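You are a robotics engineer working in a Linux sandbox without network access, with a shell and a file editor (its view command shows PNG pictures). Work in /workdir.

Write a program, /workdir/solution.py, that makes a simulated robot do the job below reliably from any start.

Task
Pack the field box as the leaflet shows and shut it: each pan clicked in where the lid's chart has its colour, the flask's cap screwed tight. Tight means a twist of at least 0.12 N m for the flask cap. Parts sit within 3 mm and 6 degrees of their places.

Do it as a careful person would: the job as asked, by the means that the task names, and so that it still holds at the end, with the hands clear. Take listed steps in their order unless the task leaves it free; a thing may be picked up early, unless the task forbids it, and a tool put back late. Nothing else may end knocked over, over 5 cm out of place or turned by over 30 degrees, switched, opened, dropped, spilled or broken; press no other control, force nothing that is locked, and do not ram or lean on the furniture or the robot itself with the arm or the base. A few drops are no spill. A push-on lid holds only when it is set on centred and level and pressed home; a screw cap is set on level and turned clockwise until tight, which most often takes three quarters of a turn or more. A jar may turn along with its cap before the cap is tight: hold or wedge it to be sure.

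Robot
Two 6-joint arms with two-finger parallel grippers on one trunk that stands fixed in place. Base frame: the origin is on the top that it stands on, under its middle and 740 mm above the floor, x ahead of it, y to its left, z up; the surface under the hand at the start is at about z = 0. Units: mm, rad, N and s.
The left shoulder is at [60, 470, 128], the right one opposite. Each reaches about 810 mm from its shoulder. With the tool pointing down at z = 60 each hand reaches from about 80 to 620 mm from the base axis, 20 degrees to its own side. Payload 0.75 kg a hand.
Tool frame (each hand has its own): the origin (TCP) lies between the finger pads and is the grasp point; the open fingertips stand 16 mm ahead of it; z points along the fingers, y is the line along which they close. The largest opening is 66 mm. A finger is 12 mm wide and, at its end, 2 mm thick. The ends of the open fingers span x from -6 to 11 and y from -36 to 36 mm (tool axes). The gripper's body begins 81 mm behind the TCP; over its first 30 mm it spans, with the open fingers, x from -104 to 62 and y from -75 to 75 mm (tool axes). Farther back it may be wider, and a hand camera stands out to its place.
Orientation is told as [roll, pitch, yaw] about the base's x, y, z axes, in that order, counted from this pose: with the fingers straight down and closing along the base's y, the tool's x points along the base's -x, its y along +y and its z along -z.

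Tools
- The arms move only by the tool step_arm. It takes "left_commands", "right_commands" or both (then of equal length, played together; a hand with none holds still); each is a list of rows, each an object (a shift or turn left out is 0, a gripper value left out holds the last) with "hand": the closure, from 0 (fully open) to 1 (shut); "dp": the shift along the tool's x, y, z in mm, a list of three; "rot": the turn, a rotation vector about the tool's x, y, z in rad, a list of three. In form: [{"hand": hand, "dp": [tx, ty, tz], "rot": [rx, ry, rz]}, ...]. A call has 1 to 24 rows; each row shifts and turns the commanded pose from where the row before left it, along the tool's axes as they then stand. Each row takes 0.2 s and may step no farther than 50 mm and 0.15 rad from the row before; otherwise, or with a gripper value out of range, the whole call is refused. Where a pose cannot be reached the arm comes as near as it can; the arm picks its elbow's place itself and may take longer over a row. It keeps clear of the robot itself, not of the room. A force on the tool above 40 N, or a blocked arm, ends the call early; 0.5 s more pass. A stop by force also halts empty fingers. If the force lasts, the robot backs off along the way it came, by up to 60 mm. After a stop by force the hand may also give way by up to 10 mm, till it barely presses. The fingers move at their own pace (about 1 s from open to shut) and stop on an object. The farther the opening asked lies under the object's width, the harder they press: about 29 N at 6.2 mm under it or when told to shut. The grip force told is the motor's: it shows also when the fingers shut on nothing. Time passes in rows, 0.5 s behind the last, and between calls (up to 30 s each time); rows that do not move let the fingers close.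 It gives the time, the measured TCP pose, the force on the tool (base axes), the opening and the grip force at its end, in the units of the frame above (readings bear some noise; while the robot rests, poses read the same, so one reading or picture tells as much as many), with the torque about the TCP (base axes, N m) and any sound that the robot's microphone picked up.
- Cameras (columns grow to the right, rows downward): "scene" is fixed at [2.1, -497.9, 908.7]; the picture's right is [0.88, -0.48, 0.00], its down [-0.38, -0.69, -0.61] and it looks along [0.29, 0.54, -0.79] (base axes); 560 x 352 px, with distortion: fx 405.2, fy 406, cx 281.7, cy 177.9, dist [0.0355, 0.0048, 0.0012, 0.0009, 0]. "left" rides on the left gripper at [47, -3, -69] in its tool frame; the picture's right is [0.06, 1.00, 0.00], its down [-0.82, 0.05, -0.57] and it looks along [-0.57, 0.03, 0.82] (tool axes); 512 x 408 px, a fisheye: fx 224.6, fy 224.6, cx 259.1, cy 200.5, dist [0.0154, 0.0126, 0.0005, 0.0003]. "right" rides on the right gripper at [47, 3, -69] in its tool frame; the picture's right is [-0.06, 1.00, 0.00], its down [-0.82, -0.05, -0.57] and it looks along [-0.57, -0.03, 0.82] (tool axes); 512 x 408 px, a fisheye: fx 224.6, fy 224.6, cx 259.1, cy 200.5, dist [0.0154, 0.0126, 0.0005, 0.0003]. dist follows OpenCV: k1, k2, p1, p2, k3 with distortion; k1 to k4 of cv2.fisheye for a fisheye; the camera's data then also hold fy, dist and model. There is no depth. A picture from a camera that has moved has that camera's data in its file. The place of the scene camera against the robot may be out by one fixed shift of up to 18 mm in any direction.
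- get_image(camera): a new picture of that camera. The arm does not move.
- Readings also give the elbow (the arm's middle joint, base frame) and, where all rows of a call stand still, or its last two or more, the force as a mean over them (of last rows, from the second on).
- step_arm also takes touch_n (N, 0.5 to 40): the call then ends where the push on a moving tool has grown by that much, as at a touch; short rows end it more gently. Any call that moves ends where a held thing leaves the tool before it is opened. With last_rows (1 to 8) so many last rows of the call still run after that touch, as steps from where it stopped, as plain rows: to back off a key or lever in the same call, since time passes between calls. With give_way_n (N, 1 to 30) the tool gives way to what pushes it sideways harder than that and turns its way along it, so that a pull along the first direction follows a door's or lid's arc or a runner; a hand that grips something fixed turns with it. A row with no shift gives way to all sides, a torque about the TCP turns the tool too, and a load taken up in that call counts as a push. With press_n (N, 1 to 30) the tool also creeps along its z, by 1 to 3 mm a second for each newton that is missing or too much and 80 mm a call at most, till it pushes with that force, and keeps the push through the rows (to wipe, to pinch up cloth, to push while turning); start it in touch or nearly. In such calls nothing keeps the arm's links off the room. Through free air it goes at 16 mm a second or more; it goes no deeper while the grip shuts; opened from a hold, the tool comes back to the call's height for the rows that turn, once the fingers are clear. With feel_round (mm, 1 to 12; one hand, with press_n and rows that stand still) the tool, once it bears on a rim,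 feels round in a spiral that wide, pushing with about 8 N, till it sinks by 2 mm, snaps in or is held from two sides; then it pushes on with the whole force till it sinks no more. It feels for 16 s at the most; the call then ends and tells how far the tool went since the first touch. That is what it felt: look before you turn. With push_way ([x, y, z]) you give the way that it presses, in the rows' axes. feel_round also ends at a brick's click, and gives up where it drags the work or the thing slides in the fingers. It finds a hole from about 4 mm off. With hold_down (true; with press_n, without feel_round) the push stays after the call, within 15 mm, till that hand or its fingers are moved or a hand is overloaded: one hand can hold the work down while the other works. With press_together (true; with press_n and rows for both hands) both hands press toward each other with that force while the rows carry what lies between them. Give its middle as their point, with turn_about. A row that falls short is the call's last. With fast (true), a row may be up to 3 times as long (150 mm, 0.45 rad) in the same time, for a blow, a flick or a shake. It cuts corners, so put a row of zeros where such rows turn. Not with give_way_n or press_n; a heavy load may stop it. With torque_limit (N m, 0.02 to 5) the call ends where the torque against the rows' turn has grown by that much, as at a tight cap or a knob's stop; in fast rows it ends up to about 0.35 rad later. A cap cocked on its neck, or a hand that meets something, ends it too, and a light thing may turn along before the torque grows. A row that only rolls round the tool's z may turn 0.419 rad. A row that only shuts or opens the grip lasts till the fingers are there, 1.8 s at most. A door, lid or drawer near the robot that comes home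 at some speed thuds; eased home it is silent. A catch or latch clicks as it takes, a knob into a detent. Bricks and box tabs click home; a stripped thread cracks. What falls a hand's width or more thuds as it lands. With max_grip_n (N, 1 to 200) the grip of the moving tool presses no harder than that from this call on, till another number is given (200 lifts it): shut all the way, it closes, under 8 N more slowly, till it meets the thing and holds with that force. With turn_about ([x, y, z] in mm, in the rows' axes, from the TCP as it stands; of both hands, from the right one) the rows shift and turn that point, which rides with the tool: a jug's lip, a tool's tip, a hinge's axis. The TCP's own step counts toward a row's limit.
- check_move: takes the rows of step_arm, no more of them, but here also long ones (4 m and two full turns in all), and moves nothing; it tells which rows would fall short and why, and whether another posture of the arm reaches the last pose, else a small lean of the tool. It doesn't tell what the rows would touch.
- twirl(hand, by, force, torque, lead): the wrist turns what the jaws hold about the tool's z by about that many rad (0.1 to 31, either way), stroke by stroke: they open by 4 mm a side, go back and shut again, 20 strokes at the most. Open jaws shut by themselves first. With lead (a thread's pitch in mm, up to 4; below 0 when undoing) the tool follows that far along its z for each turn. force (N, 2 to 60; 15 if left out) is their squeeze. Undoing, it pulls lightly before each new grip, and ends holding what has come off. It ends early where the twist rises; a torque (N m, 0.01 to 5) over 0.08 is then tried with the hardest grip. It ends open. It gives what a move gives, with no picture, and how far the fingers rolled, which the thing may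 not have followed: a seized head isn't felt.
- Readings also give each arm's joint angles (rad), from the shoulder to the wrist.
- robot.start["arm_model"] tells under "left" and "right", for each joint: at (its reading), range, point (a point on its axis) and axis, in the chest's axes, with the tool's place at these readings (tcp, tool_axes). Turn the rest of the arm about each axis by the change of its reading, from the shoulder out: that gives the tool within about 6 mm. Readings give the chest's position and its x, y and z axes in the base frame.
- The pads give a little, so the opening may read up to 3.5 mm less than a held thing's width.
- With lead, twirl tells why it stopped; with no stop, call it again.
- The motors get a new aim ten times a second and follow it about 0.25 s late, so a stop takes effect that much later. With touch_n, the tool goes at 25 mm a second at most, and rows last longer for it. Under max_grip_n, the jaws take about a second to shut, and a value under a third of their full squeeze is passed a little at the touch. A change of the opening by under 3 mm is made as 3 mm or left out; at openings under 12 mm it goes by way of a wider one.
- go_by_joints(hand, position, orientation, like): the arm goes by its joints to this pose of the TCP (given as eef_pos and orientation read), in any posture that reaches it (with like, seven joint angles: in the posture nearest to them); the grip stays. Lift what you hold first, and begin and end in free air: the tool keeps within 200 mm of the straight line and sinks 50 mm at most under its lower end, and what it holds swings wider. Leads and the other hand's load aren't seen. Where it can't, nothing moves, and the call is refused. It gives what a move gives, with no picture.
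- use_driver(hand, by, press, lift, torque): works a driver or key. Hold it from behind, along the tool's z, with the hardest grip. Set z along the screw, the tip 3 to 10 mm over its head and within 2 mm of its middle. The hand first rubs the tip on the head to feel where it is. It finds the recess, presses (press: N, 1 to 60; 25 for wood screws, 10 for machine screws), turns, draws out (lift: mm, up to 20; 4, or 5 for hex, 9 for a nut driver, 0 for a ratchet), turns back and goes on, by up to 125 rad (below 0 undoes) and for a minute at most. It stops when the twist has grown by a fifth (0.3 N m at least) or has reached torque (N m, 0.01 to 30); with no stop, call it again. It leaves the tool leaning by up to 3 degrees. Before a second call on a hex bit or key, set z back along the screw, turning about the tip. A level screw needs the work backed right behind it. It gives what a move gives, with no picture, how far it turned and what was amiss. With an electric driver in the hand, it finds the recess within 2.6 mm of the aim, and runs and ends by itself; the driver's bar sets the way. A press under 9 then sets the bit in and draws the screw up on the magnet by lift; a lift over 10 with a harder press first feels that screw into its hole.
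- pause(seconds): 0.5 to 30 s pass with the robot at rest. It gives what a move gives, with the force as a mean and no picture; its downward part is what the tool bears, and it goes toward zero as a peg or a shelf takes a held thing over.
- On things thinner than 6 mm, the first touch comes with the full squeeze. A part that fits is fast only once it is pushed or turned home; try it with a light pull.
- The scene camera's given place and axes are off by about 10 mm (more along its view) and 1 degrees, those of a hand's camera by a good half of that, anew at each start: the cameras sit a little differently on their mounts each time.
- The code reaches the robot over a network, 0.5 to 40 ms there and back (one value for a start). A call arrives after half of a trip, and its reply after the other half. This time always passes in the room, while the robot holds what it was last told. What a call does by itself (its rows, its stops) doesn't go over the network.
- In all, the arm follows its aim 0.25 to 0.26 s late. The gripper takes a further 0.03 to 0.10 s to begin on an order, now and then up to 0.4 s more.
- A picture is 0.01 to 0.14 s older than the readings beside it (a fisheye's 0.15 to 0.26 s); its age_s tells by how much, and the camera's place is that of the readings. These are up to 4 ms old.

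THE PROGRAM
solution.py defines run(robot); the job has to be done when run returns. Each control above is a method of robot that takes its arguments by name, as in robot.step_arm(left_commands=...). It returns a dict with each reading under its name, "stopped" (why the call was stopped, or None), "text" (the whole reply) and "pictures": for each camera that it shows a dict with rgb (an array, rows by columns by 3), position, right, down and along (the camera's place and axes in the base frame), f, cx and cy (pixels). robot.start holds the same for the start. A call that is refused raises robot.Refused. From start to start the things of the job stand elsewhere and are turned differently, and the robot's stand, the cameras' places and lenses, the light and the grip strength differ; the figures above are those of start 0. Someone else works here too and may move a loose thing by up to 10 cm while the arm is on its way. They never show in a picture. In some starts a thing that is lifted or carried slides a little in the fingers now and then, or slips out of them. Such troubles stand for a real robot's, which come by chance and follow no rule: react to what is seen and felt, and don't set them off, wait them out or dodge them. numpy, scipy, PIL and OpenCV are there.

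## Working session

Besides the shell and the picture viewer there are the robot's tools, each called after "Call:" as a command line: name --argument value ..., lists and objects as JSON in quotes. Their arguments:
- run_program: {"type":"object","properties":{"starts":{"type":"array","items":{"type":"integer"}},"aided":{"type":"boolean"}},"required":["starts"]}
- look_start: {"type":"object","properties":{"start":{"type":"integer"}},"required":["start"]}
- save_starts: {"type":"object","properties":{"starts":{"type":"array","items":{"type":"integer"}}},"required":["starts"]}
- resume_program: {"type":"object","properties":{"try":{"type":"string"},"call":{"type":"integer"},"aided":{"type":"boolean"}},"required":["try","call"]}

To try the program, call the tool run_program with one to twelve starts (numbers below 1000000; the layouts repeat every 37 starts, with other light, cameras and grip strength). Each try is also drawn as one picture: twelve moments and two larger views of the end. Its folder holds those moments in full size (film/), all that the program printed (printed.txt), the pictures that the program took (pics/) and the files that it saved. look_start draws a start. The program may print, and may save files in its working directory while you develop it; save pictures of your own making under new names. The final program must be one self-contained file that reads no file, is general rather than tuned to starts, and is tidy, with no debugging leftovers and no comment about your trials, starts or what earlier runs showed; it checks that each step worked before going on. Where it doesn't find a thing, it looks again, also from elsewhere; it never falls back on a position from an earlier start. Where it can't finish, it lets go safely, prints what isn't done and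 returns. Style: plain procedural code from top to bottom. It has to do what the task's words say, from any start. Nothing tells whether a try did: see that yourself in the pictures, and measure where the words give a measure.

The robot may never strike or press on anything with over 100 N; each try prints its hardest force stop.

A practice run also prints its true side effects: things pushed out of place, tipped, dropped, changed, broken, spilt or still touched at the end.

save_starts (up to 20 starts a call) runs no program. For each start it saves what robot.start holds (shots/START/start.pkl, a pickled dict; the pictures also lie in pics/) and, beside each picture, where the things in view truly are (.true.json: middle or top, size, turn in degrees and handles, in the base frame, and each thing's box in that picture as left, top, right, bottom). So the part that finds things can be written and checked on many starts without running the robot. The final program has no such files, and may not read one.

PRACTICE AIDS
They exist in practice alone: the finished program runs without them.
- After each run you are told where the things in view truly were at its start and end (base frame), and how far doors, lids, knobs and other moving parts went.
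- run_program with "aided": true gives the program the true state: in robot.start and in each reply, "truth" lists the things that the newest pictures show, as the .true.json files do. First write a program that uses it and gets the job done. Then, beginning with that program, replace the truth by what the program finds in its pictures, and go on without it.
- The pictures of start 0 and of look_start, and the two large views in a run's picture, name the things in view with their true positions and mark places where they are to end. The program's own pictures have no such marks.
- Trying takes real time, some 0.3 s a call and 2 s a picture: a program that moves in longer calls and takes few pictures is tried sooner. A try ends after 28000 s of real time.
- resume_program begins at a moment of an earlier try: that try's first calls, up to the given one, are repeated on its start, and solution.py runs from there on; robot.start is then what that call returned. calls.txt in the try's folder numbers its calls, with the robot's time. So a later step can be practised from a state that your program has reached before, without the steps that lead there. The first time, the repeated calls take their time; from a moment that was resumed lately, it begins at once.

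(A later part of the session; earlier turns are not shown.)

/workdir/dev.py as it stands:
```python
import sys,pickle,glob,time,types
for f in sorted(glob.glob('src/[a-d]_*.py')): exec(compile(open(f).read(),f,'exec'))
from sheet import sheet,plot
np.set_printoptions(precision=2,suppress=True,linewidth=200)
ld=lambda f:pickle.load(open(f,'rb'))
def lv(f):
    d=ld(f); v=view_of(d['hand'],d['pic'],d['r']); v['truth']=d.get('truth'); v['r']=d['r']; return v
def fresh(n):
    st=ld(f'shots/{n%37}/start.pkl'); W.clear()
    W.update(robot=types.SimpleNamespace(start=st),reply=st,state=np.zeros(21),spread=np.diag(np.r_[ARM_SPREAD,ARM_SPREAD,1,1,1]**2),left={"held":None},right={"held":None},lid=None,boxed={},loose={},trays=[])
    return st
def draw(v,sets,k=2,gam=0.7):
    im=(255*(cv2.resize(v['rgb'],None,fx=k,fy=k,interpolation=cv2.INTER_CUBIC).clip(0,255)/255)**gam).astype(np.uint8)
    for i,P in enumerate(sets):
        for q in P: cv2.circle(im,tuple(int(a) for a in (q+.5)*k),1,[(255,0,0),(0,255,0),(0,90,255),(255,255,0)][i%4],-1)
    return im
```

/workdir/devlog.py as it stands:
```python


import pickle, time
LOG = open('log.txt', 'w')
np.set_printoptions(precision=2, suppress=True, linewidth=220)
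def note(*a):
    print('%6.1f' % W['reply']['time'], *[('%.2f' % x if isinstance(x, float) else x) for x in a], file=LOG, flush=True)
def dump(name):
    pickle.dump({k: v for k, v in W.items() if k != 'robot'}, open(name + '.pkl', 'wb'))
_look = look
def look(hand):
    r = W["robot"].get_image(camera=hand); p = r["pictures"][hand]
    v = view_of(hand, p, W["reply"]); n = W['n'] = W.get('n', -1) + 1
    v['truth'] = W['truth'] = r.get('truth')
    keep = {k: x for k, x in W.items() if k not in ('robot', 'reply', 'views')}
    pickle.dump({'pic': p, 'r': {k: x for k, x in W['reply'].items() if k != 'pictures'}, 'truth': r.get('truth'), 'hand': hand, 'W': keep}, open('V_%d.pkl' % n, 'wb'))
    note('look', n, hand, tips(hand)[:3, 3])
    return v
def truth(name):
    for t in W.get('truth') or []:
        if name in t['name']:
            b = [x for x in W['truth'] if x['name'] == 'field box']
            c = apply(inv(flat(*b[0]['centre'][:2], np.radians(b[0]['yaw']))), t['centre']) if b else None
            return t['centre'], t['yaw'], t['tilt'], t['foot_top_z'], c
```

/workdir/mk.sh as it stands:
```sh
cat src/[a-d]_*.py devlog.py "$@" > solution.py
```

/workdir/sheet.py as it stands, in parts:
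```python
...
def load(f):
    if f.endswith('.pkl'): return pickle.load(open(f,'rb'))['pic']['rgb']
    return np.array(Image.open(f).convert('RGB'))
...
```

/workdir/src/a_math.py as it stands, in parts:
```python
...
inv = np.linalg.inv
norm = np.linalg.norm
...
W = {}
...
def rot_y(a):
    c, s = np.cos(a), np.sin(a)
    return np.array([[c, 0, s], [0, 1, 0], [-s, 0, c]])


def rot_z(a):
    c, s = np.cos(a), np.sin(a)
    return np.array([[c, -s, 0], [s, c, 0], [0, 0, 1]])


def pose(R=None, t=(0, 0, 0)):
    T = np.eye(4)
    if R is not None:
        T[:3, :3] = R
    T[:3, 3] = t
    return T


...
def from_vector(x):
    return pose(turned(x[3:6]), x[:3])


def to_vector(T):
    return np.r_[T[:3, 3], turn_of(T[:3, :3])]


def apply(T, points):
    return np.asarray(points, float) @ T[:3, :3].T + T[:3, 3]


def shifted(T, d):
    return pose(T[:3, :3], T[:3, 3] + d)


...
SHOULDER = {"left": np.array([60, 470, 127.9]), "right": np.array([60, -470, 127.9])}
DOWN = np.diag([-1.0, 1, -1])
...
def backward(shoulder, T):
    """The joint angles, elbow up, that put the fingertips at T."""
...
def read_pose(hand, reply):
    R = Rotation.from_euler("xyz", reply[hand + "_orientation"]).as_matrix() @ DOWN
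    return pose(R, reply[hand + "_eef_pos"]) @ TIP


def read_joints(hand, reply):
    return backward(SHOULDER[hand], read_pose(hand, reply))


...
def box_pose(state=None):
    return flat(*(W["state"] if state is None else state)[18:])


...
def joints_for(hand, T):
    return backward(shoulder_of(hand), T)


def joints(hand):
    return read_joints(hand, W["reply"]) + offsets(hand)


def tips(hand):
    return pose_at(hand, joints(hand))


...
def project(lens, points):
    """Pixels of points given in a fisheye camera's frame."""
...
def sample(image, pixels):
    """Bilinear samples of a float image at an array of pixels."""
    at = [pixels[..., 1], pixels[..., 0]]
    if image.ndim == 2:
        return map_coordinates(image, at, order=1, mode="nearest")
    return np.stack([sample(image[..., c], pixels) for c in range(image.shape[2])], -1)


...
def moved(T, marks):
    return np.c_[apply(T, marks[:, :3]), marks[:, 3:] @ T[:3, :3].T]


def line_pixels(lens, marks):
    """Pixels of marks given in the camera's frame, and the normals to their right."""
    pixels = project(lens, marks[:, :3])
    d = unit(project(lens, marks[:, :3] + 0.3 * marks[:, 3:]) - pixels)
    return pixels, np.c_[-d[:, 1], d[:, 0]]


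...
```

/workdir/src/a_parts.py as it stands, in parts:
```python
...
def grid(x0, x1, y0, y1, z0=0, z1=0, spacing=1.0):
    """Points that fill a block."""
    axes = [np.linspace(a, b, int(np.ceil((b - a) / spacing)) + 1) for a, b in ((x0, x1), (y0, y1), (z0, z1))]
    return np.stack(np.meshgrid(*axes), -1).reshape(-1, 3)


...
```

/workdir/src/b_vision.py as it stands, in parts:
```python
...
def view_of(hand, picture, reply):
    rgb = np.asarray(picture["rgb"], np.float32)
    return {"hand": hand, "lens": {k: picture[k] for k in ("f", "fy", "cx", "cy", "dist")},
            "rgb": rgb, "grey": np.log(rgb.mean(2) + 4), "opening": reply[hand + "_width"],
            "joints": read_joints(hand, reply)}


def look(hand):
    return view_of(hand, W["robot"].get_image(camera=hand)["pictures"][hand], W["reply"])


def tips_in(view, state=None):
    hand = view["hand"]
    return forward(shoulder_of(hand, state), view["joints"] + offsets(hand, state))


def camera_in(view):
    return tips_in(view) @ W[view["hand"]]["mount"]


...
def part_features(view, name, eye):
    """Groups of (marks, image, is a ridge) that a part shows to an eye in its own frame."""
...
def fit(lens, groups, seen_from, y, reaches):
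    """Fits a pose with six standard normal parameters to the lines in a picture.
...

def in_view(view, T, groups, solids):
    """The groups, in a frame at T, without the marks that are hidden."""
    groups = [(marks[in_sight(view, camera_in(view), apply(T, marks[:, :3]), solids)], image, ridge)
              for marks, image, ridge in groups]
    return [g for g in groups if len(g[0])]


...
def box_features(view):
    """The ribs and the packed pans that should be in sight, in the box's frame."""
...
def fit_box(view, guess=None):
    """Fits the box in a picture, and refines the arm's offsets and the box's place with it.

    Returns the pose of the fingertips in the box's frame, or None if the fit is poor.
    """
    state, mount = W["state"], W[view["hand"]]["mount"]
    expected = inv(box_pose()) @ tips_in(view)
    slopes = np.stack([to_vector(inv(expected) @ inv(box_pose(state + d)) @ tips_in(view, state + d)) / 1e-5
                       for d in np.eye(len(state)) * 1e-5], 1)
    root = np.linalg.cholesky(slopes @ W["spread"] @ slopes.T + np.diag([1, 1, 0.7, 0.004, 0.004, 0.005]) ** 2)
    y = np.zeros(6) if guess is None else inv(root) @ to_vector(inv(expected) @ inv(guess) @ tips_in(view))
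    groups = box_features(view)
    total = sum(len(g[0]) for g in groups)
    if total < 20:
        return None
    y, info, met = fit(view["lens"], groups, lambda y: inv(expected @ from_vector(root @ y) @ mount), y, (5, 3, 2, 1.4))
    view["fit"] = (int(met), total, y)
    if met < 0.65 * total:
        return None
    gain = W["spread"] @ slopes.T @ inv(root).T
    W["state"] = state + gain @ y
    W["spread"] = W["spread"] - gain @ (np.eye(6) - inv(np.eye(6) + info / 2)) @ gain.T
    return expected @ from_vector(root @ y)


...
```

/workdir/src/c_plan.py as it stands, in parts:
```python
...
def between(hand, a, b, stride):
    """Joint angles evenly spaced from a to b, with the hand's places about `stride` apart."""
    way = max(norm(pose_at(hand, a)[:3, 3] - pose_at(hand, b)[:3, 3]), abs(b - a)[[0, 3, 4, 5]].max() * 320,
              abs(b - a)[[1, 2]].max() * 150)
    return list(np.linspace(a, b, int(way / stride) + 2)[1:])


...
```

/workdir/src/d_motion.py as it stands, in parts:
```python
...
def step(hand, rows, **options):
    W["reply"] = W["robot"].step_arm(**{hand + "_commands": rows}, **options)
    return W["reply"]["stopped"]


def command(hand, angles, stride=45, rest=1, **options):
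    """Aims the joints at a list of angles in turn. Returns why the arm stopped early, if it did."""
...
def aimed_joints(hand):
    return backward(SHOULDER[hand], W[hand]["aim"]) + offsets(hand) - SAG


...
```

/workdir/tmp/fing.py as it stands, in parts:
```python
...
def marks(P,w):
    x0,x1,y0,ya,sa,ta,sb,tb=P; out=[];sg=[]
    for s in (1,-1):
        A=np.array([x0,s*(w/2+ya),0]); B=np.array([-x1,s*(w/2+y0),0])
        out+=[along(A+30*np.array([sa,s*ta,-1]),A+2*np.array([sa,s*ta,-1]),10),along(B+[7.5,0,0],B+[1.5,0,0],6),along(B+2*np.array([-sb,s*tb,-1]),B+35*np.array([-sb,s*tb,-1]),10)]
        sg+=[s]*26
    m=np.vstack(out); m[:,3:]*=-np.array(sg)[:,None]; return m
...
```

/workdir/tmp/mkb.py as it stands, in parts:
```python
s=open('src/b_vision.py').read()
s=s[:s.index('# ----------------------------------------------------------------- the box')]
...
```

```bash
cd /workdir; cat >> dev.py <<'EOF'
def note(*a): print(*a)
def lw(run,n):
    import glob as g
    dr=g.glob('runs/%03d_*'%run)[0]; d=ld(f'{dr}/V_{n}.pkl'); W.clear(); W.update(d['W']); W['reply']=d['r']
    v=view_of(d['hand'],d['pic'],d['r']); v['truth']=d.get('truth'); return v
def px(v,T,marks): return project(v['lens'],apply(inv(camera_in(v))@T,marks[:,:3]))
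def save(ims,out='tmp/o.png'):
    from PIL import Image
    Image.fromarray(np.hstack(ims) if isinstance(ims,list) else ims).save(out)
EOF
cat > tmp/t20.py <<'EOF'
exec(open('dev.py').read())
v=lw(13,7)
g=box_features(v)
name,H=W['left']['held']
T=tips_in(v)@H
a=draw(v,[px(v,box_pose(),g[0][0]),px(v,T,part_features(v,name,apply(inv(T),camera_in(v)[:3,3]))[0][0])])
print(fit_box(v),v['fit'])
save(a)
EOF
python3 tmp/t20.py
```

```text
None (40, 68, array([-1.8 , -2.27, -0.58, -0.79, -0.38,  1.  ]))
```

View /workdir/tmp/o.png

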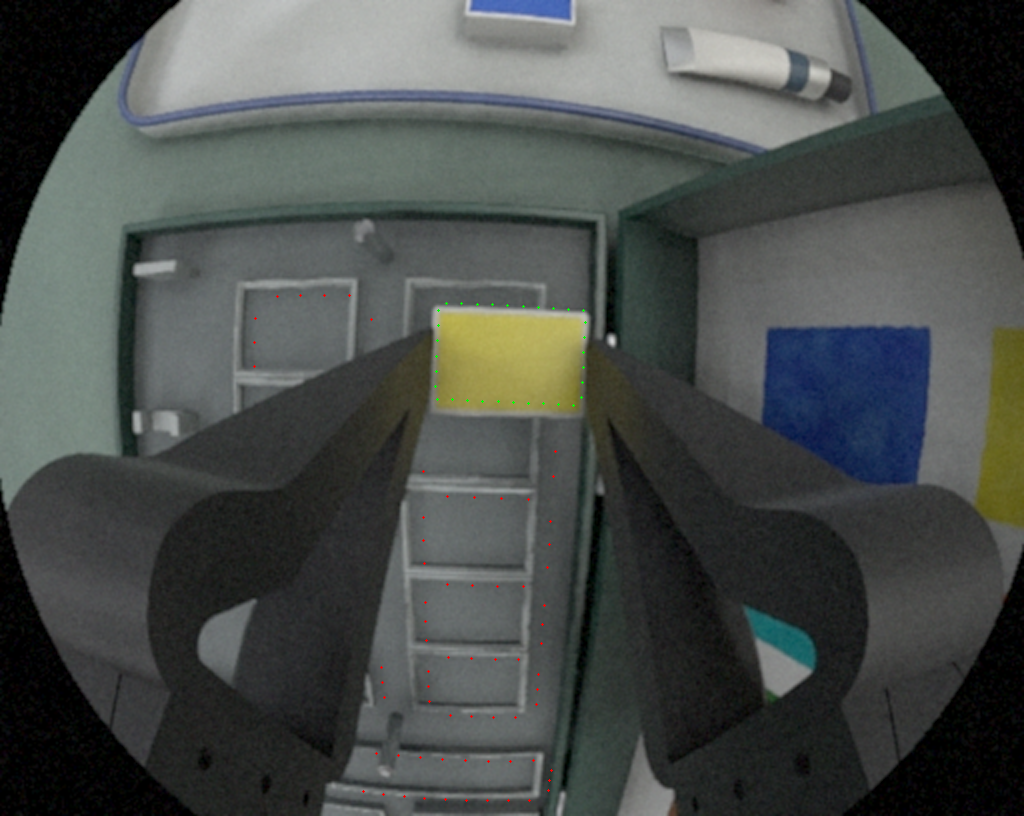

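```bash
cd /workdir; python3 - <<'EOF'
import re
s=open('src/b_vision.py').read()
s=s.replace('''def in_view(view, T, groups, solids):''','''def best_shift(lens, groups, seen_from, reach):
    """The level shift of the marks, up to `reach`, with which they meet a picture's lines best."""
    shifts = grid(-reach, reach, -reach, reach, spacing=1.2)
    score = 0
    for marks, image, ridge in groups:
        marks = moved(seen_from, marks)
        across = line_pixels(lens, marks)[1] * lens["f"] / norm(marks[:, :3], axis=1, keepdims=True)
        pixels = project(lens, marks[:, :3] + (shifts @ seen_from[:3, :3].T)[:, None])
        image = cv2.GaussianBlur(image, (0, 0), 1.0)
        before, after = (sample(image, pixels + s * across) for s in ((-2.5, 2.5) if ridge else (-1, 1)))
        response = sample(image, pixels) - np.maximum(before, after) if ridge else after - before
        score += np.clip(response / 0.1, 0, 1).sum(1)
    return shifts[(score * (1 - 0.1 * (norm(shifts, axis=1) / reach) ** 2)).argmax()]


def in_view(view, T, groups, solids):''')
old=s[s.index('    y = np.zeros(6) if guess is None'):s.index('    view["fit"] =')]
new='''    groups = box_features(view)
    total = sum(len(g[0]) for g in groups)
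    if total < 20:
        return None
    start = expected if guess is None else inv(guess) @ tips_in(view)
    start = shifted(start, -best_shift(view["lens"], groups, inv(start @ mount), 12))
    y, info, met = fit(view["lens"], groups, lambda y: inv(expected @ from_vector(root @ y) @ mount),
                       inv(root) @ to_vector(inv(expected) @ start), (4, 3, 2, 1.4))
'''
s=s.replace(old,new)
open('src/b_vision.py','w').write(s)
EOF
cat > tmp/t20.py <<'EOF'
exec(open('dev.py').read())
v=lw(13,7)
g=box_features(v)
name,H=W['left']['held']
T=tips_in(v)@H
print(np.sqrt(np.diag(W['spread'])))
t=time.time();S=fit_box(v);print(S,v['fit'],time.time()-t,W['state'])
a=draw(v,[px(v,tips_in(v)@inv(S),g[0][0]),px(v,T,part_features(v,name,apply(inv(T),camera_in(v)[:3,3]))[0][0])])
save(a)
EOF
python3 tmp/t20.py
```

```text
[ 0.02  0.01  0.02  0.01  0.01  0.04  5.9   5.89  1.87  0.03  0.02  0.03  0.05  0.04  0.05  6.    6.    2.   11.79  7.99  0.05]
[[ -0.87   0.    -0.5  -92.04]
 [ -0.02   1.     0.04  46.35]
 [  0.5    0.04  -0.87  30.12]
 [  0.     0.     0.     1.  ]] (61, 68, array([-1.51,  0.87, -0.09,  0.71,  0.59, -0.31])) 0.040329933166503906 [ -0.     0.     0.    -0.02   0.02  -0.09   0.42  -0.19  -0.11   0.     0.     0.     0.     0.     0.     0.     0.     0.   253.11  17.27   4.73]
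```

View /workdir/tmp/o.png

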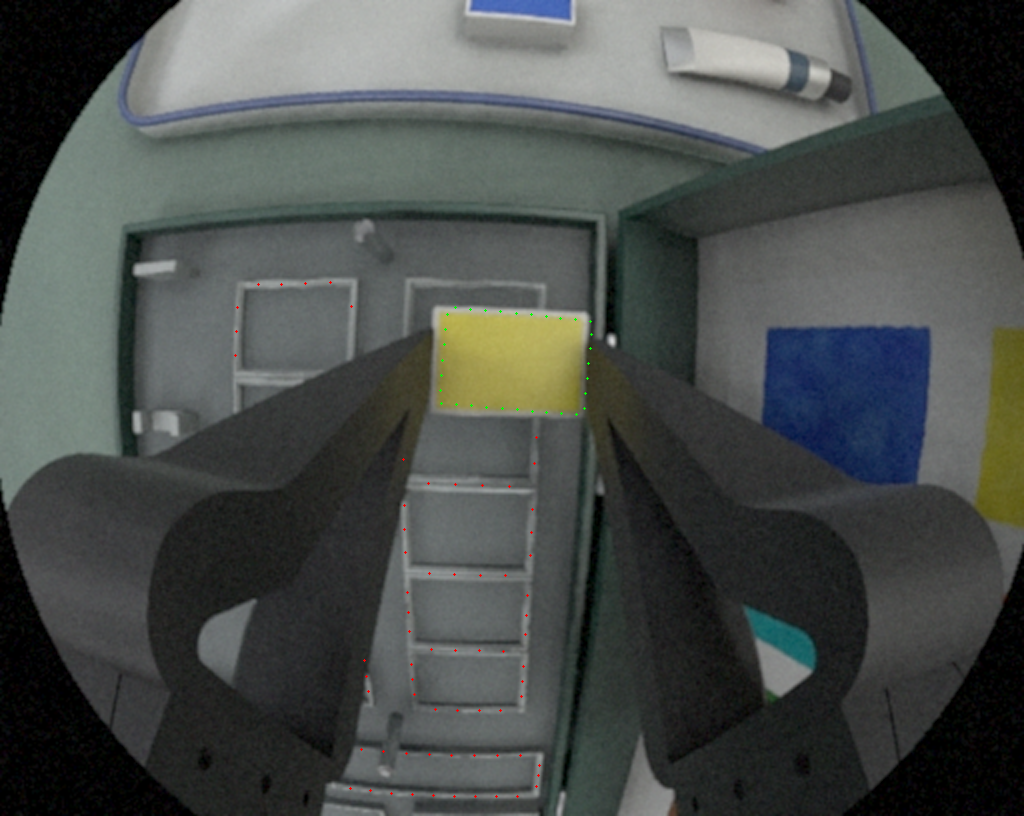

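```bash
cd /workdir; sh mk.sh exp1.py
```

```text
(no output)
```

Call:
run_program --starts '[34]' --aided true

```text
start 34: the program ran to its end; ended at 311 s after 257 calls; force stops 0; side effects: none; picture: runs/014_start34/film.png
truly, at the start (base frame, mm): field box middle [259.0, 21.0, 16.0], turned -88.0 degrees; white gouache tube middle [384.0, 227.0, 12.0], turned -87.0 degrees; water flask middle [370.0, -191.0, 18.0], turned -87.0 degrees; pocket sponge middle [379.0, -340.0, 15.0], turned -82.0 degrees; pink eraser middle [384.0, 282.0, 12.0], turned 0.0 degrees; pocket brush middle [204.0, -275.0, 18.0], turned -87.0 degrees; mixing insert middle [280.0, -271.0, 10.0], turned -87.0 degrees; lemon pan middle [118.0, 336.0, 7.0], turned -93.0 degrees; tangerine pan middle [300.0, 282.0, 11.0], turned -86.0 degrees; vermilion pan middle [101.0, 271.0, 7.0], turned -106.0 degrees; opera pan middle [384.0, 338.0, 11.0], turned -96.0 degrees; mauve pan middle [300.0, 394.0, 11.0], turned -84.0 degrees; azure pan middle [300.0, 226.0, 11.0], turned -89.0 degrees; lagoon pan middle [216.0, 394.0, 11.0], turned -94.0 degrees; leaf green pan middle [300.0, 338.0, 11.0], turned -82.0 degrees; earth brown pan middle [384.0, 394.0, 11.0], turned -87.0 degrees
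truly, at the end (base frame, mm): field box middle [264.0, 20.0, 16.0], turned -90.0 degrees; white gouache tube middle [384.0, 227.0, 12.0], turned -87.0 degrees; water flask middle [370.0, -191.0, 18.0], turned -87.0 degrees; pocket sponge middle [379.0, -340.0, 15.0], turned -82.0 degrees; pink eraser middle [384.0, 282.0, 12.0], turned 0.0 degrees; pocket brush middle [204.0, -275.0, 18.0], turned -87.0 degrees; mixing insert middle [280.0, -271.0, 10.0], turned -87.0 degrees; lemon pan middle [304.0, 120.0, 12.0], turned -89.0 degrees; tangerine pan middle [304.0, 93.0, 13.0], turned -90.0 degrees; vermilion pan middle [304.0, 66.0, 12.0], turned -90.0 degrees; opera pan middle [304.0, 39.0, 13.0], turned -89.0 degrees; mauve pan middle [305.0, 12.0, 13.0], turned 91.0 degrees; azure pan middle [254.0, 120.0, 13.0], turned -89.0 degrees; lagoon pan middle [216.0, 394.0, 11.0], turned -94.0 degrees; leaf green pan middle [300.0, 338.0, 11.0], turned -82.0 degrees; earth brown pan middle [384.0, 394.0, 11.0], turned -87.0 degrees
```

```bash
cd /workdir; grep -v "  settle\|look " runs/014_start34/log.txt | cut -c1-300 | tail -n +6 | head -120
```

```text
  31.3 path 0 8.60 [20. 20.]
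  37.7 seen 0.98 [112.73 333.3    2.04] [-8.65 -9.4   1.83] ([118.0, 336.0, 7.0], -93.0, 0, [0.0, 13.0], array([-319.73, -129.92,    7.  ]))
  48.1 closed 30.80 26.50
  49.0 path 35 1.15 [20.    7.88]
  55.1 hand 1.00 [ 0.05  0.72 -2.95  0.82 -0.25  0.18] box (55, 61, array([-1.64,  1.14, -0.09,  1.04,  1.27, -0.18])) off [-9.37  4.01 13.17 -0.01  1.54 -0.05] ([305.0, 119.0, 22.0], -88.0, 3, [14.0, 29.0], array([-96.33,  49.39,  22.  ]))
  57.1 hand 1.00 [ 0.05  0.84 -2.88  1.4  -0.28  0.13] box (62, 65, array([-0.26,  0.82, -0.02,  0.28,  1.15, -0.45])) off [-0.62  0.63  7.52  0.81  0.07  0.09] ([296.0, 122.0, 16.0], -88.0, 2, [8.0, 23.0], array([-99.65,  40.5 ,  16.  ]))
  62.8 hand 1.00 [ 0.07  0.86 -2.78  1.74 -0.44  0.19] box (59, 62, array([ 0.47, -0.11,  0.44, -0.12,  1.67, -0.61])) off [-0.18  0.01  7.25  0.27  0.16  0.2 ] ([296.0, 122.0, 15.0], -88.0, 1, [8.0, 22.0], array([-100.65,   40.54,   15.  ]))
  69.5 down 3 [-0.93  0.3   4.79] [-0.44, 0.1, 3.99] None []
  70.6 down 1 [-0.93  0.3   4.79] [-0.02, -1.1, 8.44] None []
  71.7 down -0.50 [-1.35  0.93  3.54] [1.31, -4.13, 13.31] None []
  72.8 down -2 [-1.37  1.02  3.43] [0.63, -4.22, 16.86] None []
  73.9 down -3.50 [-1.33  0.87  3.35] [-0.8, -2.76, 20.52] None []
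  73.9 time: 73.9
left_eef_pos: [295.9, 105.7, 30.3]
left_orientation: [0.0, 0.531, -1.649]
left_wrist_force: [-0.1, -2.2, 21.2]
left_mean force: [-0.8, -2.76, 20.52]
left_torque: [0.29, 0.16, 0.15]
left_width: 30.8
left_gripper_force: 26.9
left_joint angles: [1.115, 0.709, 0.0, 1.253, -0.262, 1.644, -0.494]
left_elbow: [166.0, 254.0, 317.1]
right_eef_pos: [370.5, -288.1, 236.8]
right_orientation: [0.004, -0.021, -0.002]
right_wrist_force: [-0.6, -0.6, -0.6]
right_mean force: [-0.21, 0.02, -0.16]
right_torque: [-0.01, 0.04, 0.02]
right_width: 65.9
right_gripper_force: 0.2
right_joint angles: [0.536, -0.012, 0.0, 1.557, -0.009, 1.578, 0.536]
right_elbow: [107.9, -441.9, 428.9]
left joints allow a turn about the tool's z of: [2.443, -3.491]
chest position: [0.2, -0.0, 128.0]
chest axes: [[1.0, 0.0, 0.0002], [0.0, 1.0, 0.0001], [-0.0002, -0.0001, 1.0]] ['stopped', 'text', 'time', 'left_eef_pos', 'left_orientation', 'left_wrist_force', 'left_mean force', 'left_torque', 'left_width', 'left_gripper_force', 'left_joint angles', 'left_elbow', 'right_eef_pos', 'right_orientati
  73.9 pressed [ 0.22  0.98 -2.33] [-0.42  0.39  4.    0.39  0.42  0.29] ([298.0, 121.0, 12.0], -88.0, 0, [5.0, 19.0], array([-100.32,   39.76,   12.  ]))
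  77.3 after 1.00 [-0.99 -0.96  4.45  0.44  3.15  0.39] ([298.0, 121.0, 12.0], -88.0, 0, [5.0, 18.0], array([-100.32,   39.76,   12.  ]))
  77.3 ===== tangerine pan 4.09 left [ 0.    3.45  6.09  2.13 -2.13  0.19]
  78.5 path 58 1.58 [ 1.86 20.  ]
  94.9 seen 0.99 [293.24 276.94   4.67] [ -3.02 -13.26   1.75] ([300.0, 282.0, 11.0], -86.0, 0, [4.0, 17.0], array([-261.26,   44.57,   11.  ]))
  97.8 closed 30.80 27.10
  98.7 path 34 1.50 [20.   4.6]
 103.7 hand 1.00 [ 0.11 -2.02 -0.03 -0.21 -0.57 -0.21] box (65, 72, array([-0.56, -0.09,  0.06, -0.22,  0.84, -0.75])) off [ 3.37 -1.13 21.98 -0.42 -1.33 -0.09] ([301.0, 94.0, 32.0], -88.0, 1, [25.0, 38.0], array([-73.27,  42.29,  32.  ]))
 109.3 hand 1.00 [ 0.07 -1.79  0.11  0.75 -0.33 -0.32] box (55, 67, array([-1.75, -0.36, -0.51,  0.55,  0.3 , -0.11])) off [ 1.11  3.86  7.08  1.29 -0.46 -0.29] ([299.0, 97.0, 16.0], -88.0, 1, [10.0, 23.0], array([-76.31,  40.34,  16.  ]))
 114.9 hand 1.00 [ 0.04 -1.75  0.11  0.89 -0.2  -0.23] box (69, 72, array([ 0.06, -0.3 ,  0.03, -0.02,  1.39, -0.49])) off [ 1.51 -1.92  6.57 -0.13 -0.06  0.08] ([299.0, 93.0, 16.0], -88.0, 1, [9.0, 23.0], array([-72.31,  40.27,  16.  ]))
 121.7 down 3 [ 2.09 -0.79  6.52] [0.28, -0.15, 1.38] None []
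 122.8 down 1 [ 1.43 -0.95  3.27] [-0.12, -0.2, 4.58] None []
 124.0 down -0.50 [ 1.74 -1.28  3.06] [-1.91, 1.86, 11.9] None []
 125.1 down -2 [ 1.76 -1.35  2.99] [-2.73, 4.47, 17.38] None []
 126.2 down -3.50 [ 1.74 -1.45  3.  ] [-3.98, 6.66, 20.76] None []
 126.2 pressed [-0.03 -1.77  0.1 ] [ 0.77 -1.44  3.   -0.54 -0.32  0.1 ] ([299.0, 94.0, 13.0], -88.0, 1, [6.0, 20.0], array([-72.31,  40.27,  13.  ]))
 129.5 after 1.00 [ 0.63 -0.45  3.65  0.49  0.15  0.49] ([299.0, 95.0, 13.0], -88.0, 0, [6.0, 20.0], array([-73.31,  40.29,  13.  ]))
 129.5 ===== vermilion pan 4.09 left [ 0.    3.45  6.09  2.13 -2.13  0.19]
 130.7 path 0 5.76 [-0.99 20.  ]
 142.4 seen 0.98 [ 94.59 271.59   1.17] [-3.74 -9.27  1.88] ([101.0, 271.0, 7.0], -106.0, 0, [0.0, 13.0], array([-252.74, -154.61,    7.  ]))
 152.8 closed 30.80 26.90
 153.7 path 0 1.40 [20.   4.6]
 156.3 hand 1.00 [ 0.03  0.08 -0.81  0.18 -0.29  0.11] box (102, 126, array([-0.57, -0.98,  0.35,  0.9 , -0.5 ,  0.01])) off [-1.56  0.13 20.67  0.44  0.45  0.43] ([301.0, 67.0, 30.0], -88.0, 0, [23.0, 37.0], array([-45.28,  41.8 ,  30.  ]))
 157.4 hand 1.00 [ 0.03  0.08 -0.82  0.17 -0.28  0.17] box (101, 126, array([-0.55, -0.44, -0.1 ,  1.18, -0.52, -0.21])) off [-0.38  0.62  7.08 -0.08 -0.06 -0.11] ([300.0, 66.0, 16.0], -89.0, 1, [9.0, 23.0], array([-44.3 ,  40.78,  16.  ]))
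 163.1 hand 1.00 [ 0.05  0.08 -0.84  0.16 -0.44  0.18] box (100, 125, array([ 0.17, -1.47,  0.45,  1.06, -0.44, -0.6 ])) off [ 0.1  -0.76  5.35 -0.2  -0.16  0.21] ([301.0, 67.0, 15.0], -89.0, 1, [8.0, 22.0], array([-46.31,  39.81,  15.  ]))
 169.9 down 3 [-1.02 -0.19  4.66] [-0.54, 0.24, 1.38] None []
 171.0 down 1 [-1.13 -0.3   3.36] [-2.01, 3.23, 6.94] None []
 172.1 down -0.50 [-1.14 -0.3   3.26] [-2.28, 3.37, 12.89] None []
 173.2 down -2 [-1.14 -0.3   2.96] [-4.53, 8.5, 16.4] None []
 174.3 down -3.50 [-1.14 -0.25  2.97] [-6.29, 11.15, 19.77] None []
 174.3 pressed [ 0.08  0.02 -0.58] [-0.52 -0.15  3.33  0.2  -0.06 -0.14] ([302.0, 66.0, 13.0], -89.0, 0, [6.0, 20.0], array([-46.29,  40.81,  13.  ]))
 177.7 after 1.00 [ 0.02 -0.36  2.34  0.76 -0.83 -0.12] ([302.0, 66.0, 12.0], -89.0, 0, [5.0, 18.0], array([-45.29,  40.8 ,  12.  ]))
 177.7 ===== opera pan 4.09 left [ 0.    3.45  6.09  2.13 -2.13  0.19]
 179.2 path 21 1.11 [ 0.1 20. ]
 185.4 seen 0.99 [377.4  335.02   3.96] [-7.1  -1.65 -1.23] ([384.0, 338.0, 11.0], -96.0, 0, [4.0, 17.0], array([-315.82,  127.53,   11.  ]))
 192.1 closed 30.80 26.50
 193.0 path 66 1.50 [20.   4.6]
 204.2 hand 1.00 [ 0.05 -0.05  0.33  0.12 -0.42  0.43] box (108, 122, array([ 0.09, -0.66,  0.81,  1.1 , -1.49, -0.22])) off [-2.39 -1.18 20.12  0.32  0.18  0.7 ] ([304.0, 39.0, 29.0], -89.0, 1, [22.0, 36.0], array([-18.26,  42.33,  29.  ]))
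 207.1 hand 1.00 [ 0.07 -0.05  0.33  0.12 -0.62  0.23] box (98, 113, array([-0.27, -1.22,  1.25,  1.66, -1.07, -0.34])) off [ 0.22  0.12  5.82  0.03 -0.16 -0.01] ([303.0, 38.0, 15.0], -90.0, 1, [8.0, 22.0], array([-18.3 ,  40.33,  15.  ]))
 207.1 hand 1.00 [ 0.1  -0.04  0.31  0.11 -0.85  0.23] box (101, 114, array([-0.28, -0.81,  1.08,  1.3 , -0.99, -0.14])) off [ 0.23  0.14  5.82  0.02 -0.38 -0.01] ([303.0, 38.0, 15.0], -89.0, 1, [8.0, 22.0], array([-18.3 ,  40.33,  15.  ]))
 214.1 down 3 [-1.59  0.14  5.54] [-0.01, -0.39, 1.89] None []
 215.2 down 1 [-1.29  0.39  3.52] [0.36, -1.33, 9.7] None []
 216.3 down -0.50 [-1.37  0.38  3.46] [-0.33, -0.23, 13.42] None []
 217.4 down -2 [-1.47  0.39  3.42] [-4.76, 8.59, 12.5] None []
 218.5 down -3.50 [-1.54  0.39  3.31] [-3.1, 3.78, 17.11] None []
 218.5 pressed [ 0.09 -0.04  0.33] [-0.39 -0.05  3.07  0.27  0.54  0.03] ([304.0, 38.0, 13.0], -90.0, 2, [6.0, 20.0], array([-18.3 ,  40.33,  13.  ]))
 221.8 after 1.00 [ 0.57 -0.13  3.52  1.65 -1.64  0.81] ([304.0, 39.0, 13.0], -89.0, 0, [6.0, 20.0], array([-19.3 ,  40.34,  13.  ]))
 221.8 ===== mauve pan 4.09 left [-0.   -3.45  6.09 -2.13 -2.13 -0.19]
 223.2 path 21 1.76 [ 2.12 20.  ]
 229.3 seen 0.94 [293.77 391.51   2.54] [-13.71  -9.67   1.04] ([300.0, 394.0, 11.0], -84.0, 0, [4.0, 17.0], array([-374.31,   42.54,   11.  ]))
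 232.2 closed 30.80 26.50
 233.1 path 20 0.33 [20.   4.6]
 245.5 hand 1.00 [-0.09 -0.77  0.19  0.03  0.8   0.31] box (100, 122, array([-1.24,  0.89,  0.67,  1.14,  0.49,  0.43])) off [-3.16 -3.88 23.54  0.15  2.17  0.3 ] ([307.0, 16.0, 34.0], 91.0, 2, [27.0, 42.0], array([ 3.75, 42.94, 34.  ]))
 251.2 hand 1.00 [-0.06 -0.71  0.85 -0.44  0.6   0.26] box (89, 116, array([-0.93,  0.52,  1.14,  1.15,  0.7 ,  0.51])) off [ 0.56 -0.33  7.89 -0.32  0.07 -0.17] ([304.0, 12.0, 18.0], 90.0, 1, [11.0, 25.0], array([ 7.7 , 39.87, 18.  ]))
 256.8 hand 1.00 [-0.05 -0.72  0.84 -0.43  0.55  0.24] box (86, 112, array([-0.65,  0.46,  0.94,  0.51,  0.48,  0.29])) off [ 0.29 -0.67  5.53 -0.18  0.06  0.05] ([304.0, 13.0, 16.0], 91.0, 1, [9.0, 23.0], array([ 6.7 , 39.89, 16.  ]))
 263.6 down 3 [-1.32 -0.26  4.74] [0.77, -1.28, 0.91] None []
 264.8 down 1 [-1.18 -0.31  2.84] [-1.58, 2.2, 1.09] None []
 265.9 down -0.50 [-1.77  0.85  2.54] [-0.2, 0.82, 6.13] None []
 267.0 down -2 [-1.71  0.93  2.35] [-0.22, 1.66, 13.22] None []
 268.1 down -3.50 [-1.73  0.88  2.33] [-1.93, 4.98, 14.92] None []
 268.1 pressed [-0.03 -0.71  0.89] [-0.17  0.95  2.24  0.26  0.32 -0.09] ([304.0, 12.0, 13.0], 90.0, 1, [6.0, 20.0], array([ 8.7 , 39.85, 13.  ]))
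 271.2 after 1.00 [-0.36 -0.04  2.1  -0.71  1.06  0.09] ([304.0, 12.0, 13.0], 91.0, 0, [6.0, 20.0], array([ 8.7 , 39.85, 13.  ]))
 271.2 ===== azure pan 0.06 left [-0.   -3.5   6.    2.22  2.22  0.  ]
 272.5 path 21 2.15 [-1.82 20.  ]
 277.4 seen 1.00 [292.25 222.73   3.01] [  1.75 -12.02   1.64] ([300.0, 226.0, 11.0], -89.0, 0, [4.0, 17.0], array([-205.34,   39.59,   11.  ]))
 282.3 closed 30.80 27.20
 283.2 path 1 1.50 [20.    8.42]
 285.2 hand 1.00 [ 0.04 -0.27  0.69 -0.31 -0.25 -0.14] box (62, 76, array([-0.66, -1.05,  0.4 , -0.58, -0.37,  0.34])) off [-5.09 -0.94 22.88 -0.16  0.51 -0.33] ([258.0, 121.0, 33.0], -89.0, 1, [26.0, 40.0], array([-101.09,   -4.24,   33.  ]))
 290.9 hand 1.00 [ 0.06 -0.3   0.66 -0.28 -0.43 -0.06] box (53, 66, array([-0.46, -0.04,  0.33, -0.99, -0.84, -0.61])) off [-1.65  0.17  7.35 -0.    0.    0.17] ([255.0, 119.0, 18.0], -89.0, 1, [11.0, 25.0], array([-99.14,  -7.27,  18.  ]))
 296.5 hand 1.00 [ 0.02 -0.31  0.63 -0.26 -0.5  -0.02] box (52, 66, array([ 0.52, -0.27, -0.26, -0.54, -0.59, -0.75])) off [-2.62  0.88  6.19  0.12  0.65 -0.11] ([256.0, 119.0, 16.0], -90.0, 1, [9.0, 23.0], array([-99.12,  -6.27,  16.  ]))
 303.3 down 3 [-1.18  0.72  5.12] [0.39, -0.69, 1.71] None []
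 304.4 down 1 [-0.87  0.63  2.86] [-1.64, 0.46, 4.92] None []
 305.5 down -0.50 [-0.93  1.09  2.76] [-2.25, 1.78, 11.45] None []
 306.6 down -2 [-1.06  1.25  2.65] [-3.82, 4.09, 17.74] None []
 307.7 down -3.50 [-0.95  1.25  2.55] [-4.24, 4.26, 20.99] None []
 307.7 pressed [ 0.11 -0.3   0.66] [-0.45  1.2   2.43  0.4   0.3   0.1 ] ([254.0, 119.0, 13.0], -90.0, 1, [6.0, 20.0], array([-99., -10.,  13.]))
 310.9 after 1.00 [-0.38  0.48  2.7   0.21 -1.17  0.37] ([254.0, 120.0, 13.0], -89.0, 0, [6.0, 20.0], array([-100.,  -10.,   13.]))
```

```bash
cd /workdir; ls runs/014_start34 | wc -l; grep -n "look " runs/014_start34/log.txt | tail -8; cat > tmp/t21.py <<'EOF'
exec(open('dev.py').read())
ims=[]
for n in (41,35):
    v=lw(14,n); ims.append(draw(v,[],k=2)[60:800,130:900])
save(ims)
EOF
python3 tmp/t21.py; grep -n "step_arm" runs/014_start34/calls.txt | awk '$2>69 && $2<80'
```

```text
49
261: 268.1 look 34 left [295.63  10.3   11.77]
263: 271.2 look 35 left [298.61  12.49  35.7 ]
267: 277.4 look 36 left [295.93 237.87  46.19]
277: 285.2 look 37 left [249.71 120.62  31.99]
286: 290.9 look 38 left [246.78 119.68  16.43]
295: 296.5 look 39 left [247.22 120.13  14.84]
309: 307.7 look 40 left [245.59 119.66  11.21]
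311: 310.9 look 41 left [249.73 121.67  38.37]
47:47 69.5 s step_arm
48:48 70.6 s step_arm
49:49 71.7 s step_arm
50:50 72.8 s step_arm
51:51 73.9 s step_arm
53:53 75.0 s step_arm
54:54 76.2 s step_arm
55:55 77.3 s step_arm
57:57 78.5 s step_arm
```

View /workdir/tmp/o.png

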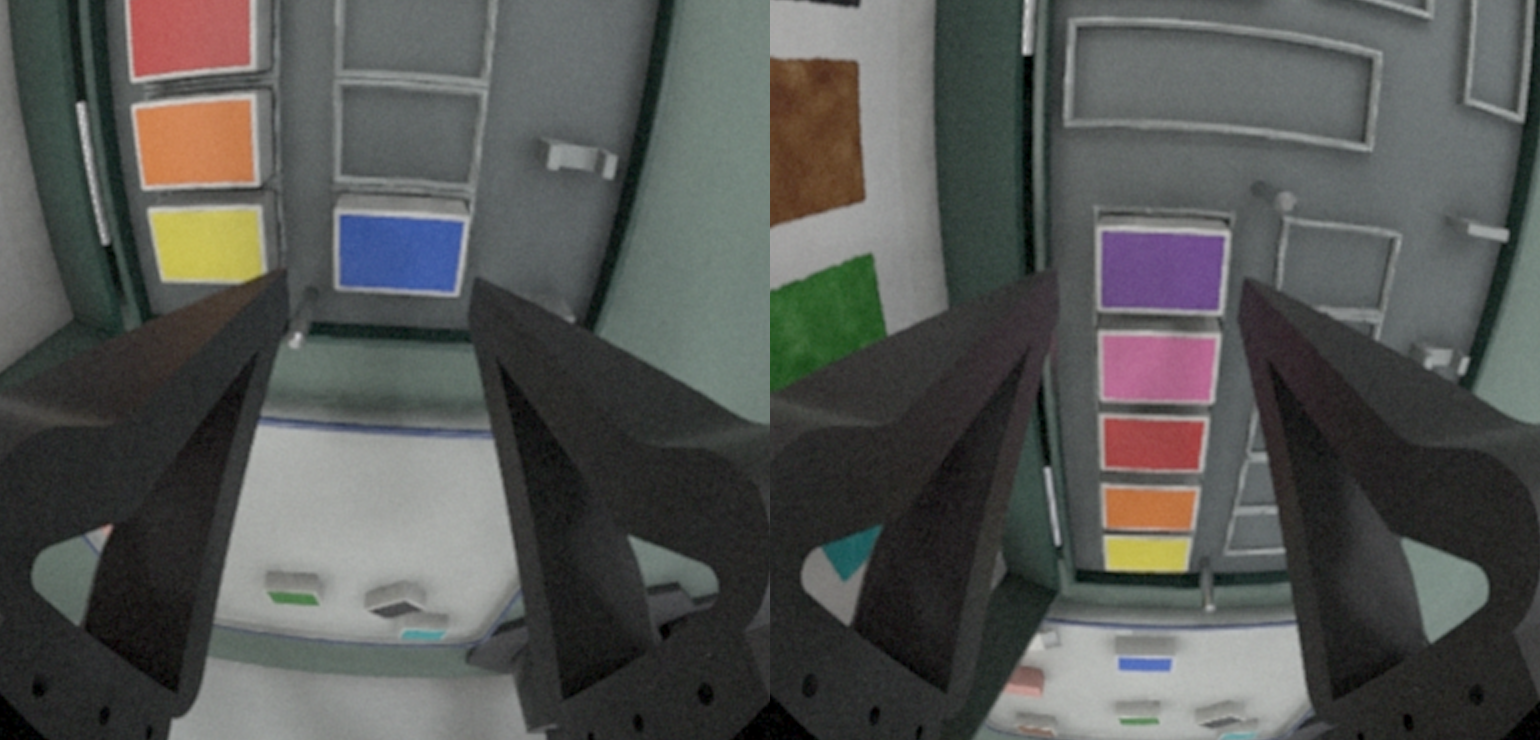

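```bash
cd /workdir; cat > res.py <<'EOF'
# usage: python3 res.py RUN VIEW  -> writes state.py (W as saved with that view) and prints the call number
import sys,glob,pickle,base64,zlib
run,n=int(sys.argv[1]),int(sys.argv[2])
dr=glob.glob('runs/%03d_*'%run)[0]; d=pickle.load(open(f'{dr}/V_{n}.pkl','rb'))
w={k:v for k,v in d['W'].items() if k!='truth'}
open('state.py','w').write("\nimport base64, zlib\ndef restore(robot):\n    W.update(pickle.loads(zlib.decompress(base64.b64decode(%r))))\n    W.update(robot=robot, reply=robot.start)\n"%base64.b64encode(zlib.compress(pickle.dumps(w))))
calls=[l.split() for l in open(dr+'/calls.txt')]
t=d['r']['time']
c=[l for l in calls if l[-1]=='step_arm' or l[-1] in('go_by_joints','pause','twirl')]
c=[l for l in c if abs(float(l[1])-t)<0.051]
print(dr, 'call', c[-1][0] if c else None, 'time', t)
EOF
grep "look " runs/014_start34/log.txt | sed -n 8,18p; python3 res.py 14 16
cat > exp2.py <<'EOF'

def extra():
    return [l for l in W['reply']['text'].split('\n') if not l.startswith(('left', 'right', 'chest', 'time'))]
def run(robot):
    restore(robot); h = 'left'
    T0 = tips(h)
    for i in range(12):
        d = tips(h)[:3, :3].T @ [0, 0, -0.8]
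        step(h, [{'dp': d.tolist()}, {}, {}])
        note(i, tips(h)[:3, 3] - T0[:3, 3], W['reply'].get(h + '_mean force'), W['reply']['stopped'], extra())
        if W['reply']['stopped']: break
    look(h); note(truth('tangerine'))
EOF
sh mk.sh state.py exp2.py
```

```text
  55.1 look 7 left [298.87 112.44  25.52]
  57.1 look 8 left [288.79 117.41  20.23]
  62.8 look 9 left [288.52 116.72  19.81]
  73.9 look 10 left [289.18 115.36  15.96]
  77.3 look 11 left [291.91 120.47  37.25]
  94.9 look 12 left [300.14 292.95  50.53]
 103.7 look 13 left [291.43  94.06  31.77]
 109.3 look 14 left [288.61  97.51  16.51]
 114.9 look 15 left [288.63  93.75  15.96]
 126.2 look 16 left [288.96  94.3   12.37]
 129.5 look 17 left [292.9   96.4   40.57]
runs/014_start34 call 92 time 126.2
```

Call:
resume_program --try "014_start34" --call 92 --aided true

```text
start 34: the program ran to its end; ended at 140 s after 13 calls; force stops 0; side effects: fb tangerine is still touched; picture: runs/015_start34/film.png
truly, at the start (base frame, mm): field box middle [259.0, 21.0, 16.0], turned -88.0 degrees; white gouache tube middle [384.0, 227.0, 12.0], turned -87.0 degrees; water flask middle [370.0, -191.0, 18.0], turned -87.0 degrees; pocket sponge middle [379.0, -340.0, 15.0], turned -82.0 degrees; pink eraser middle [384.0, 282.0, 12.0], turned 0.0 degrees; pocket brush middle [204.0, -275.0, 18.0], turned -87.0 degrees; mixing insert middle [280.0, -271.0, 10.0], turned -87.0 degrees; lemon pan middle [118.0, 336.0, 7.0], turned -93.0 degrees; tangerine pan middle [300.0, 282.0, 11.0], turned -86.0 degrees; vermilion pan middle [101.0, 271.0, 7.0], turned -106.0 degrees; opera pan middle [384.0, 338.0, 11.0], turned -96.0 degrees; mauve pan middle [300.0, 394.0, 11.0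], turned -84.0 degrees; azure pan middle [300.0, 226.0, 11.0], turned -89.0 degrees; lagoon pan middle [216.0, 394.0, 11.0], turned -94.0 degrees; leaf green pan middle [300.0, 338.0, 11.0], turned -82.0 degrees; earth brown pan middle [384.0, 394.0, 11.0], turned -87.0 degrees
truly, at the end (base frame, mm): field box middle [261.0, 20.0, 16.0], turned -89.0 degrees; white gouache tube middle [384.0, 227.0, 12.0], turned -87.0 degrees; water flask middle [370.0, -191.0, 18.0], turned -87.0 degrees; pocket sponge middle [379.0, -340.0, 15.0], turned -82.0 degrees; pink eraser middle [384.0, 282.0, 12.0], turned 0.0 degrees; pocket brush middle [204.0, -275.0, 18.0], turned -87.0 degrees; mixing insert middle [280.0, -271.0, 10.0], turned -87.0 degrees; lemon pan middle [299.0, 121.0, 12.0], turned -88.0 degrees; tangerine pan middle [299.0, 94.0, 12.0], turned -89.0 degrees; vermilion pan middle [101.0, 271.0, 7.0], turned -106.0 degrees; opera pan middle [384.0, 338.0, 11.0], turned -96.0 degrees; mauve pan middle [300.0, 394.0, 11.0], turned -84.0 degrees; azure pan middle [300.0, 226.0, 11.0], turned -89.0 degrees; lagoon pan middle [216.0, 394.0, 11.0], turned -94.0 degrees; leaf green pan middle [300.0, 338.0, 11.0], turned -82.0 degrees; earth brown pan middle [384.0, 394.0, 11.0], turned -87.0 degrees
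```

```bash
cd /workdir; cat runs/015*/log.txt | cut -c1-400; cat runs/015*/printed.txt | head
```

```text
 127.3 0 [0. 0. 0.] [-3.95, 7.19, 22.1] None []
 128.4 1 [ 0.   0.  -0.1] [-3.87, 6.6, 25.33] None []
 129.5 2 [ 0.   0.  -0.1] [-4.47, 7.32, 26.44] None []
 130.6 3 [ 0.04 -0.09 -0.31] [-4.99, 8.31, 27.17] None []
 131.7 4 [ 0.04 -0.12 -0.41] [-5.31, 8.09, 27.6] None []
 132.8 5 [-0.66  0.14 -1.61] [-5.34, 8.67, 26.44] None ['heard: snap']
 133.9 6 [-0.66 -0.   -1.6 ] [-5.07, 8.8, 28.09] None []
 135.1 7 [-0.66 -0.   -1.7 ] [-6.43, 9.55, 29.63] None []
 136.2 8 [-0.62 -0.09 -1.91] [-6.73, 10.38, 30.23] None []
 137.3 9 [-0.62 -0.09 -2.01] [-6.14, 10.17, 30.26] None []
 138.4 10 [-0.64 -0.21 -2.3 ] [-5.76, 9.31, 30.59] None []
 139.5 11 [-0.6  -0.33 -2.61] [-6.69, 9.79, 31.55] None []
 139.5 look 17 left [288.46  94.06   9.76]
 139.5 ([299.0, 94.0, 12.0], -89.0, 0, [5.0, 18.0], array([-73.33,  39.29,  12.  ]))
```

```bash
cd /workdir
cat > exp3.py <<'EOF'

def down_at(x, y, z, yaw=0.0):
    return pose(rot_z(yaw) @ DOWN, (x, y, z))
def run(robot):
    W.update(robot=robot, reply=robot.start, state=np.zeros(21), lid=None, boxed={}, loose={}, trays=[])
    h = 'left'; W[h] = {'aim': read_pose(h, robot.start), 'held': None}
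    rng = np.random.default_rng(1); D = []
    def rec(tag):
        r = W['reply']; D.append(dict(tag=tag, t=r['time'], aim=backward(SHOULDER[h], W[h]['aim']), q=read_joints(h, r), qr=r[h + '_joint angles'], F=r.get(h + '_mean force'), f=r[h + '_wrist_force'], M=r[h + '_torque']))
    for P in (down_at(300, 250, 90, 1.57) @ pose(rot_y(0.17)), down_at(330, 50, 215, -0.2)):
        command(h, between(h, joints(h), joints_for(h, P), 40), rest=3); rec('go')
        base = aimed_joints(h); x = np.zeros(6)
        for i in range(48):
            x = 0.8 * x + rng.normal(size=6) * [.005, .008, .008, .007, .007, .006]
            command(h, [base + x], rest=[0, 1, 3, 6][i % 4]); rec('n%d' % [0, 1, 3, 6][i % 4])
            if i % 3 == 0:
                W['reply'] = robot.pause(seconds=2); rec('pause')
            if i % 12 == 0:
                W['reply'] = robot.pause(seconds=6); rec('pause')
    pickle.dump(D, open('D.pkl', 'wb'))
EOF
sh mk.sh exp3.py
```

```text
(no output)
```

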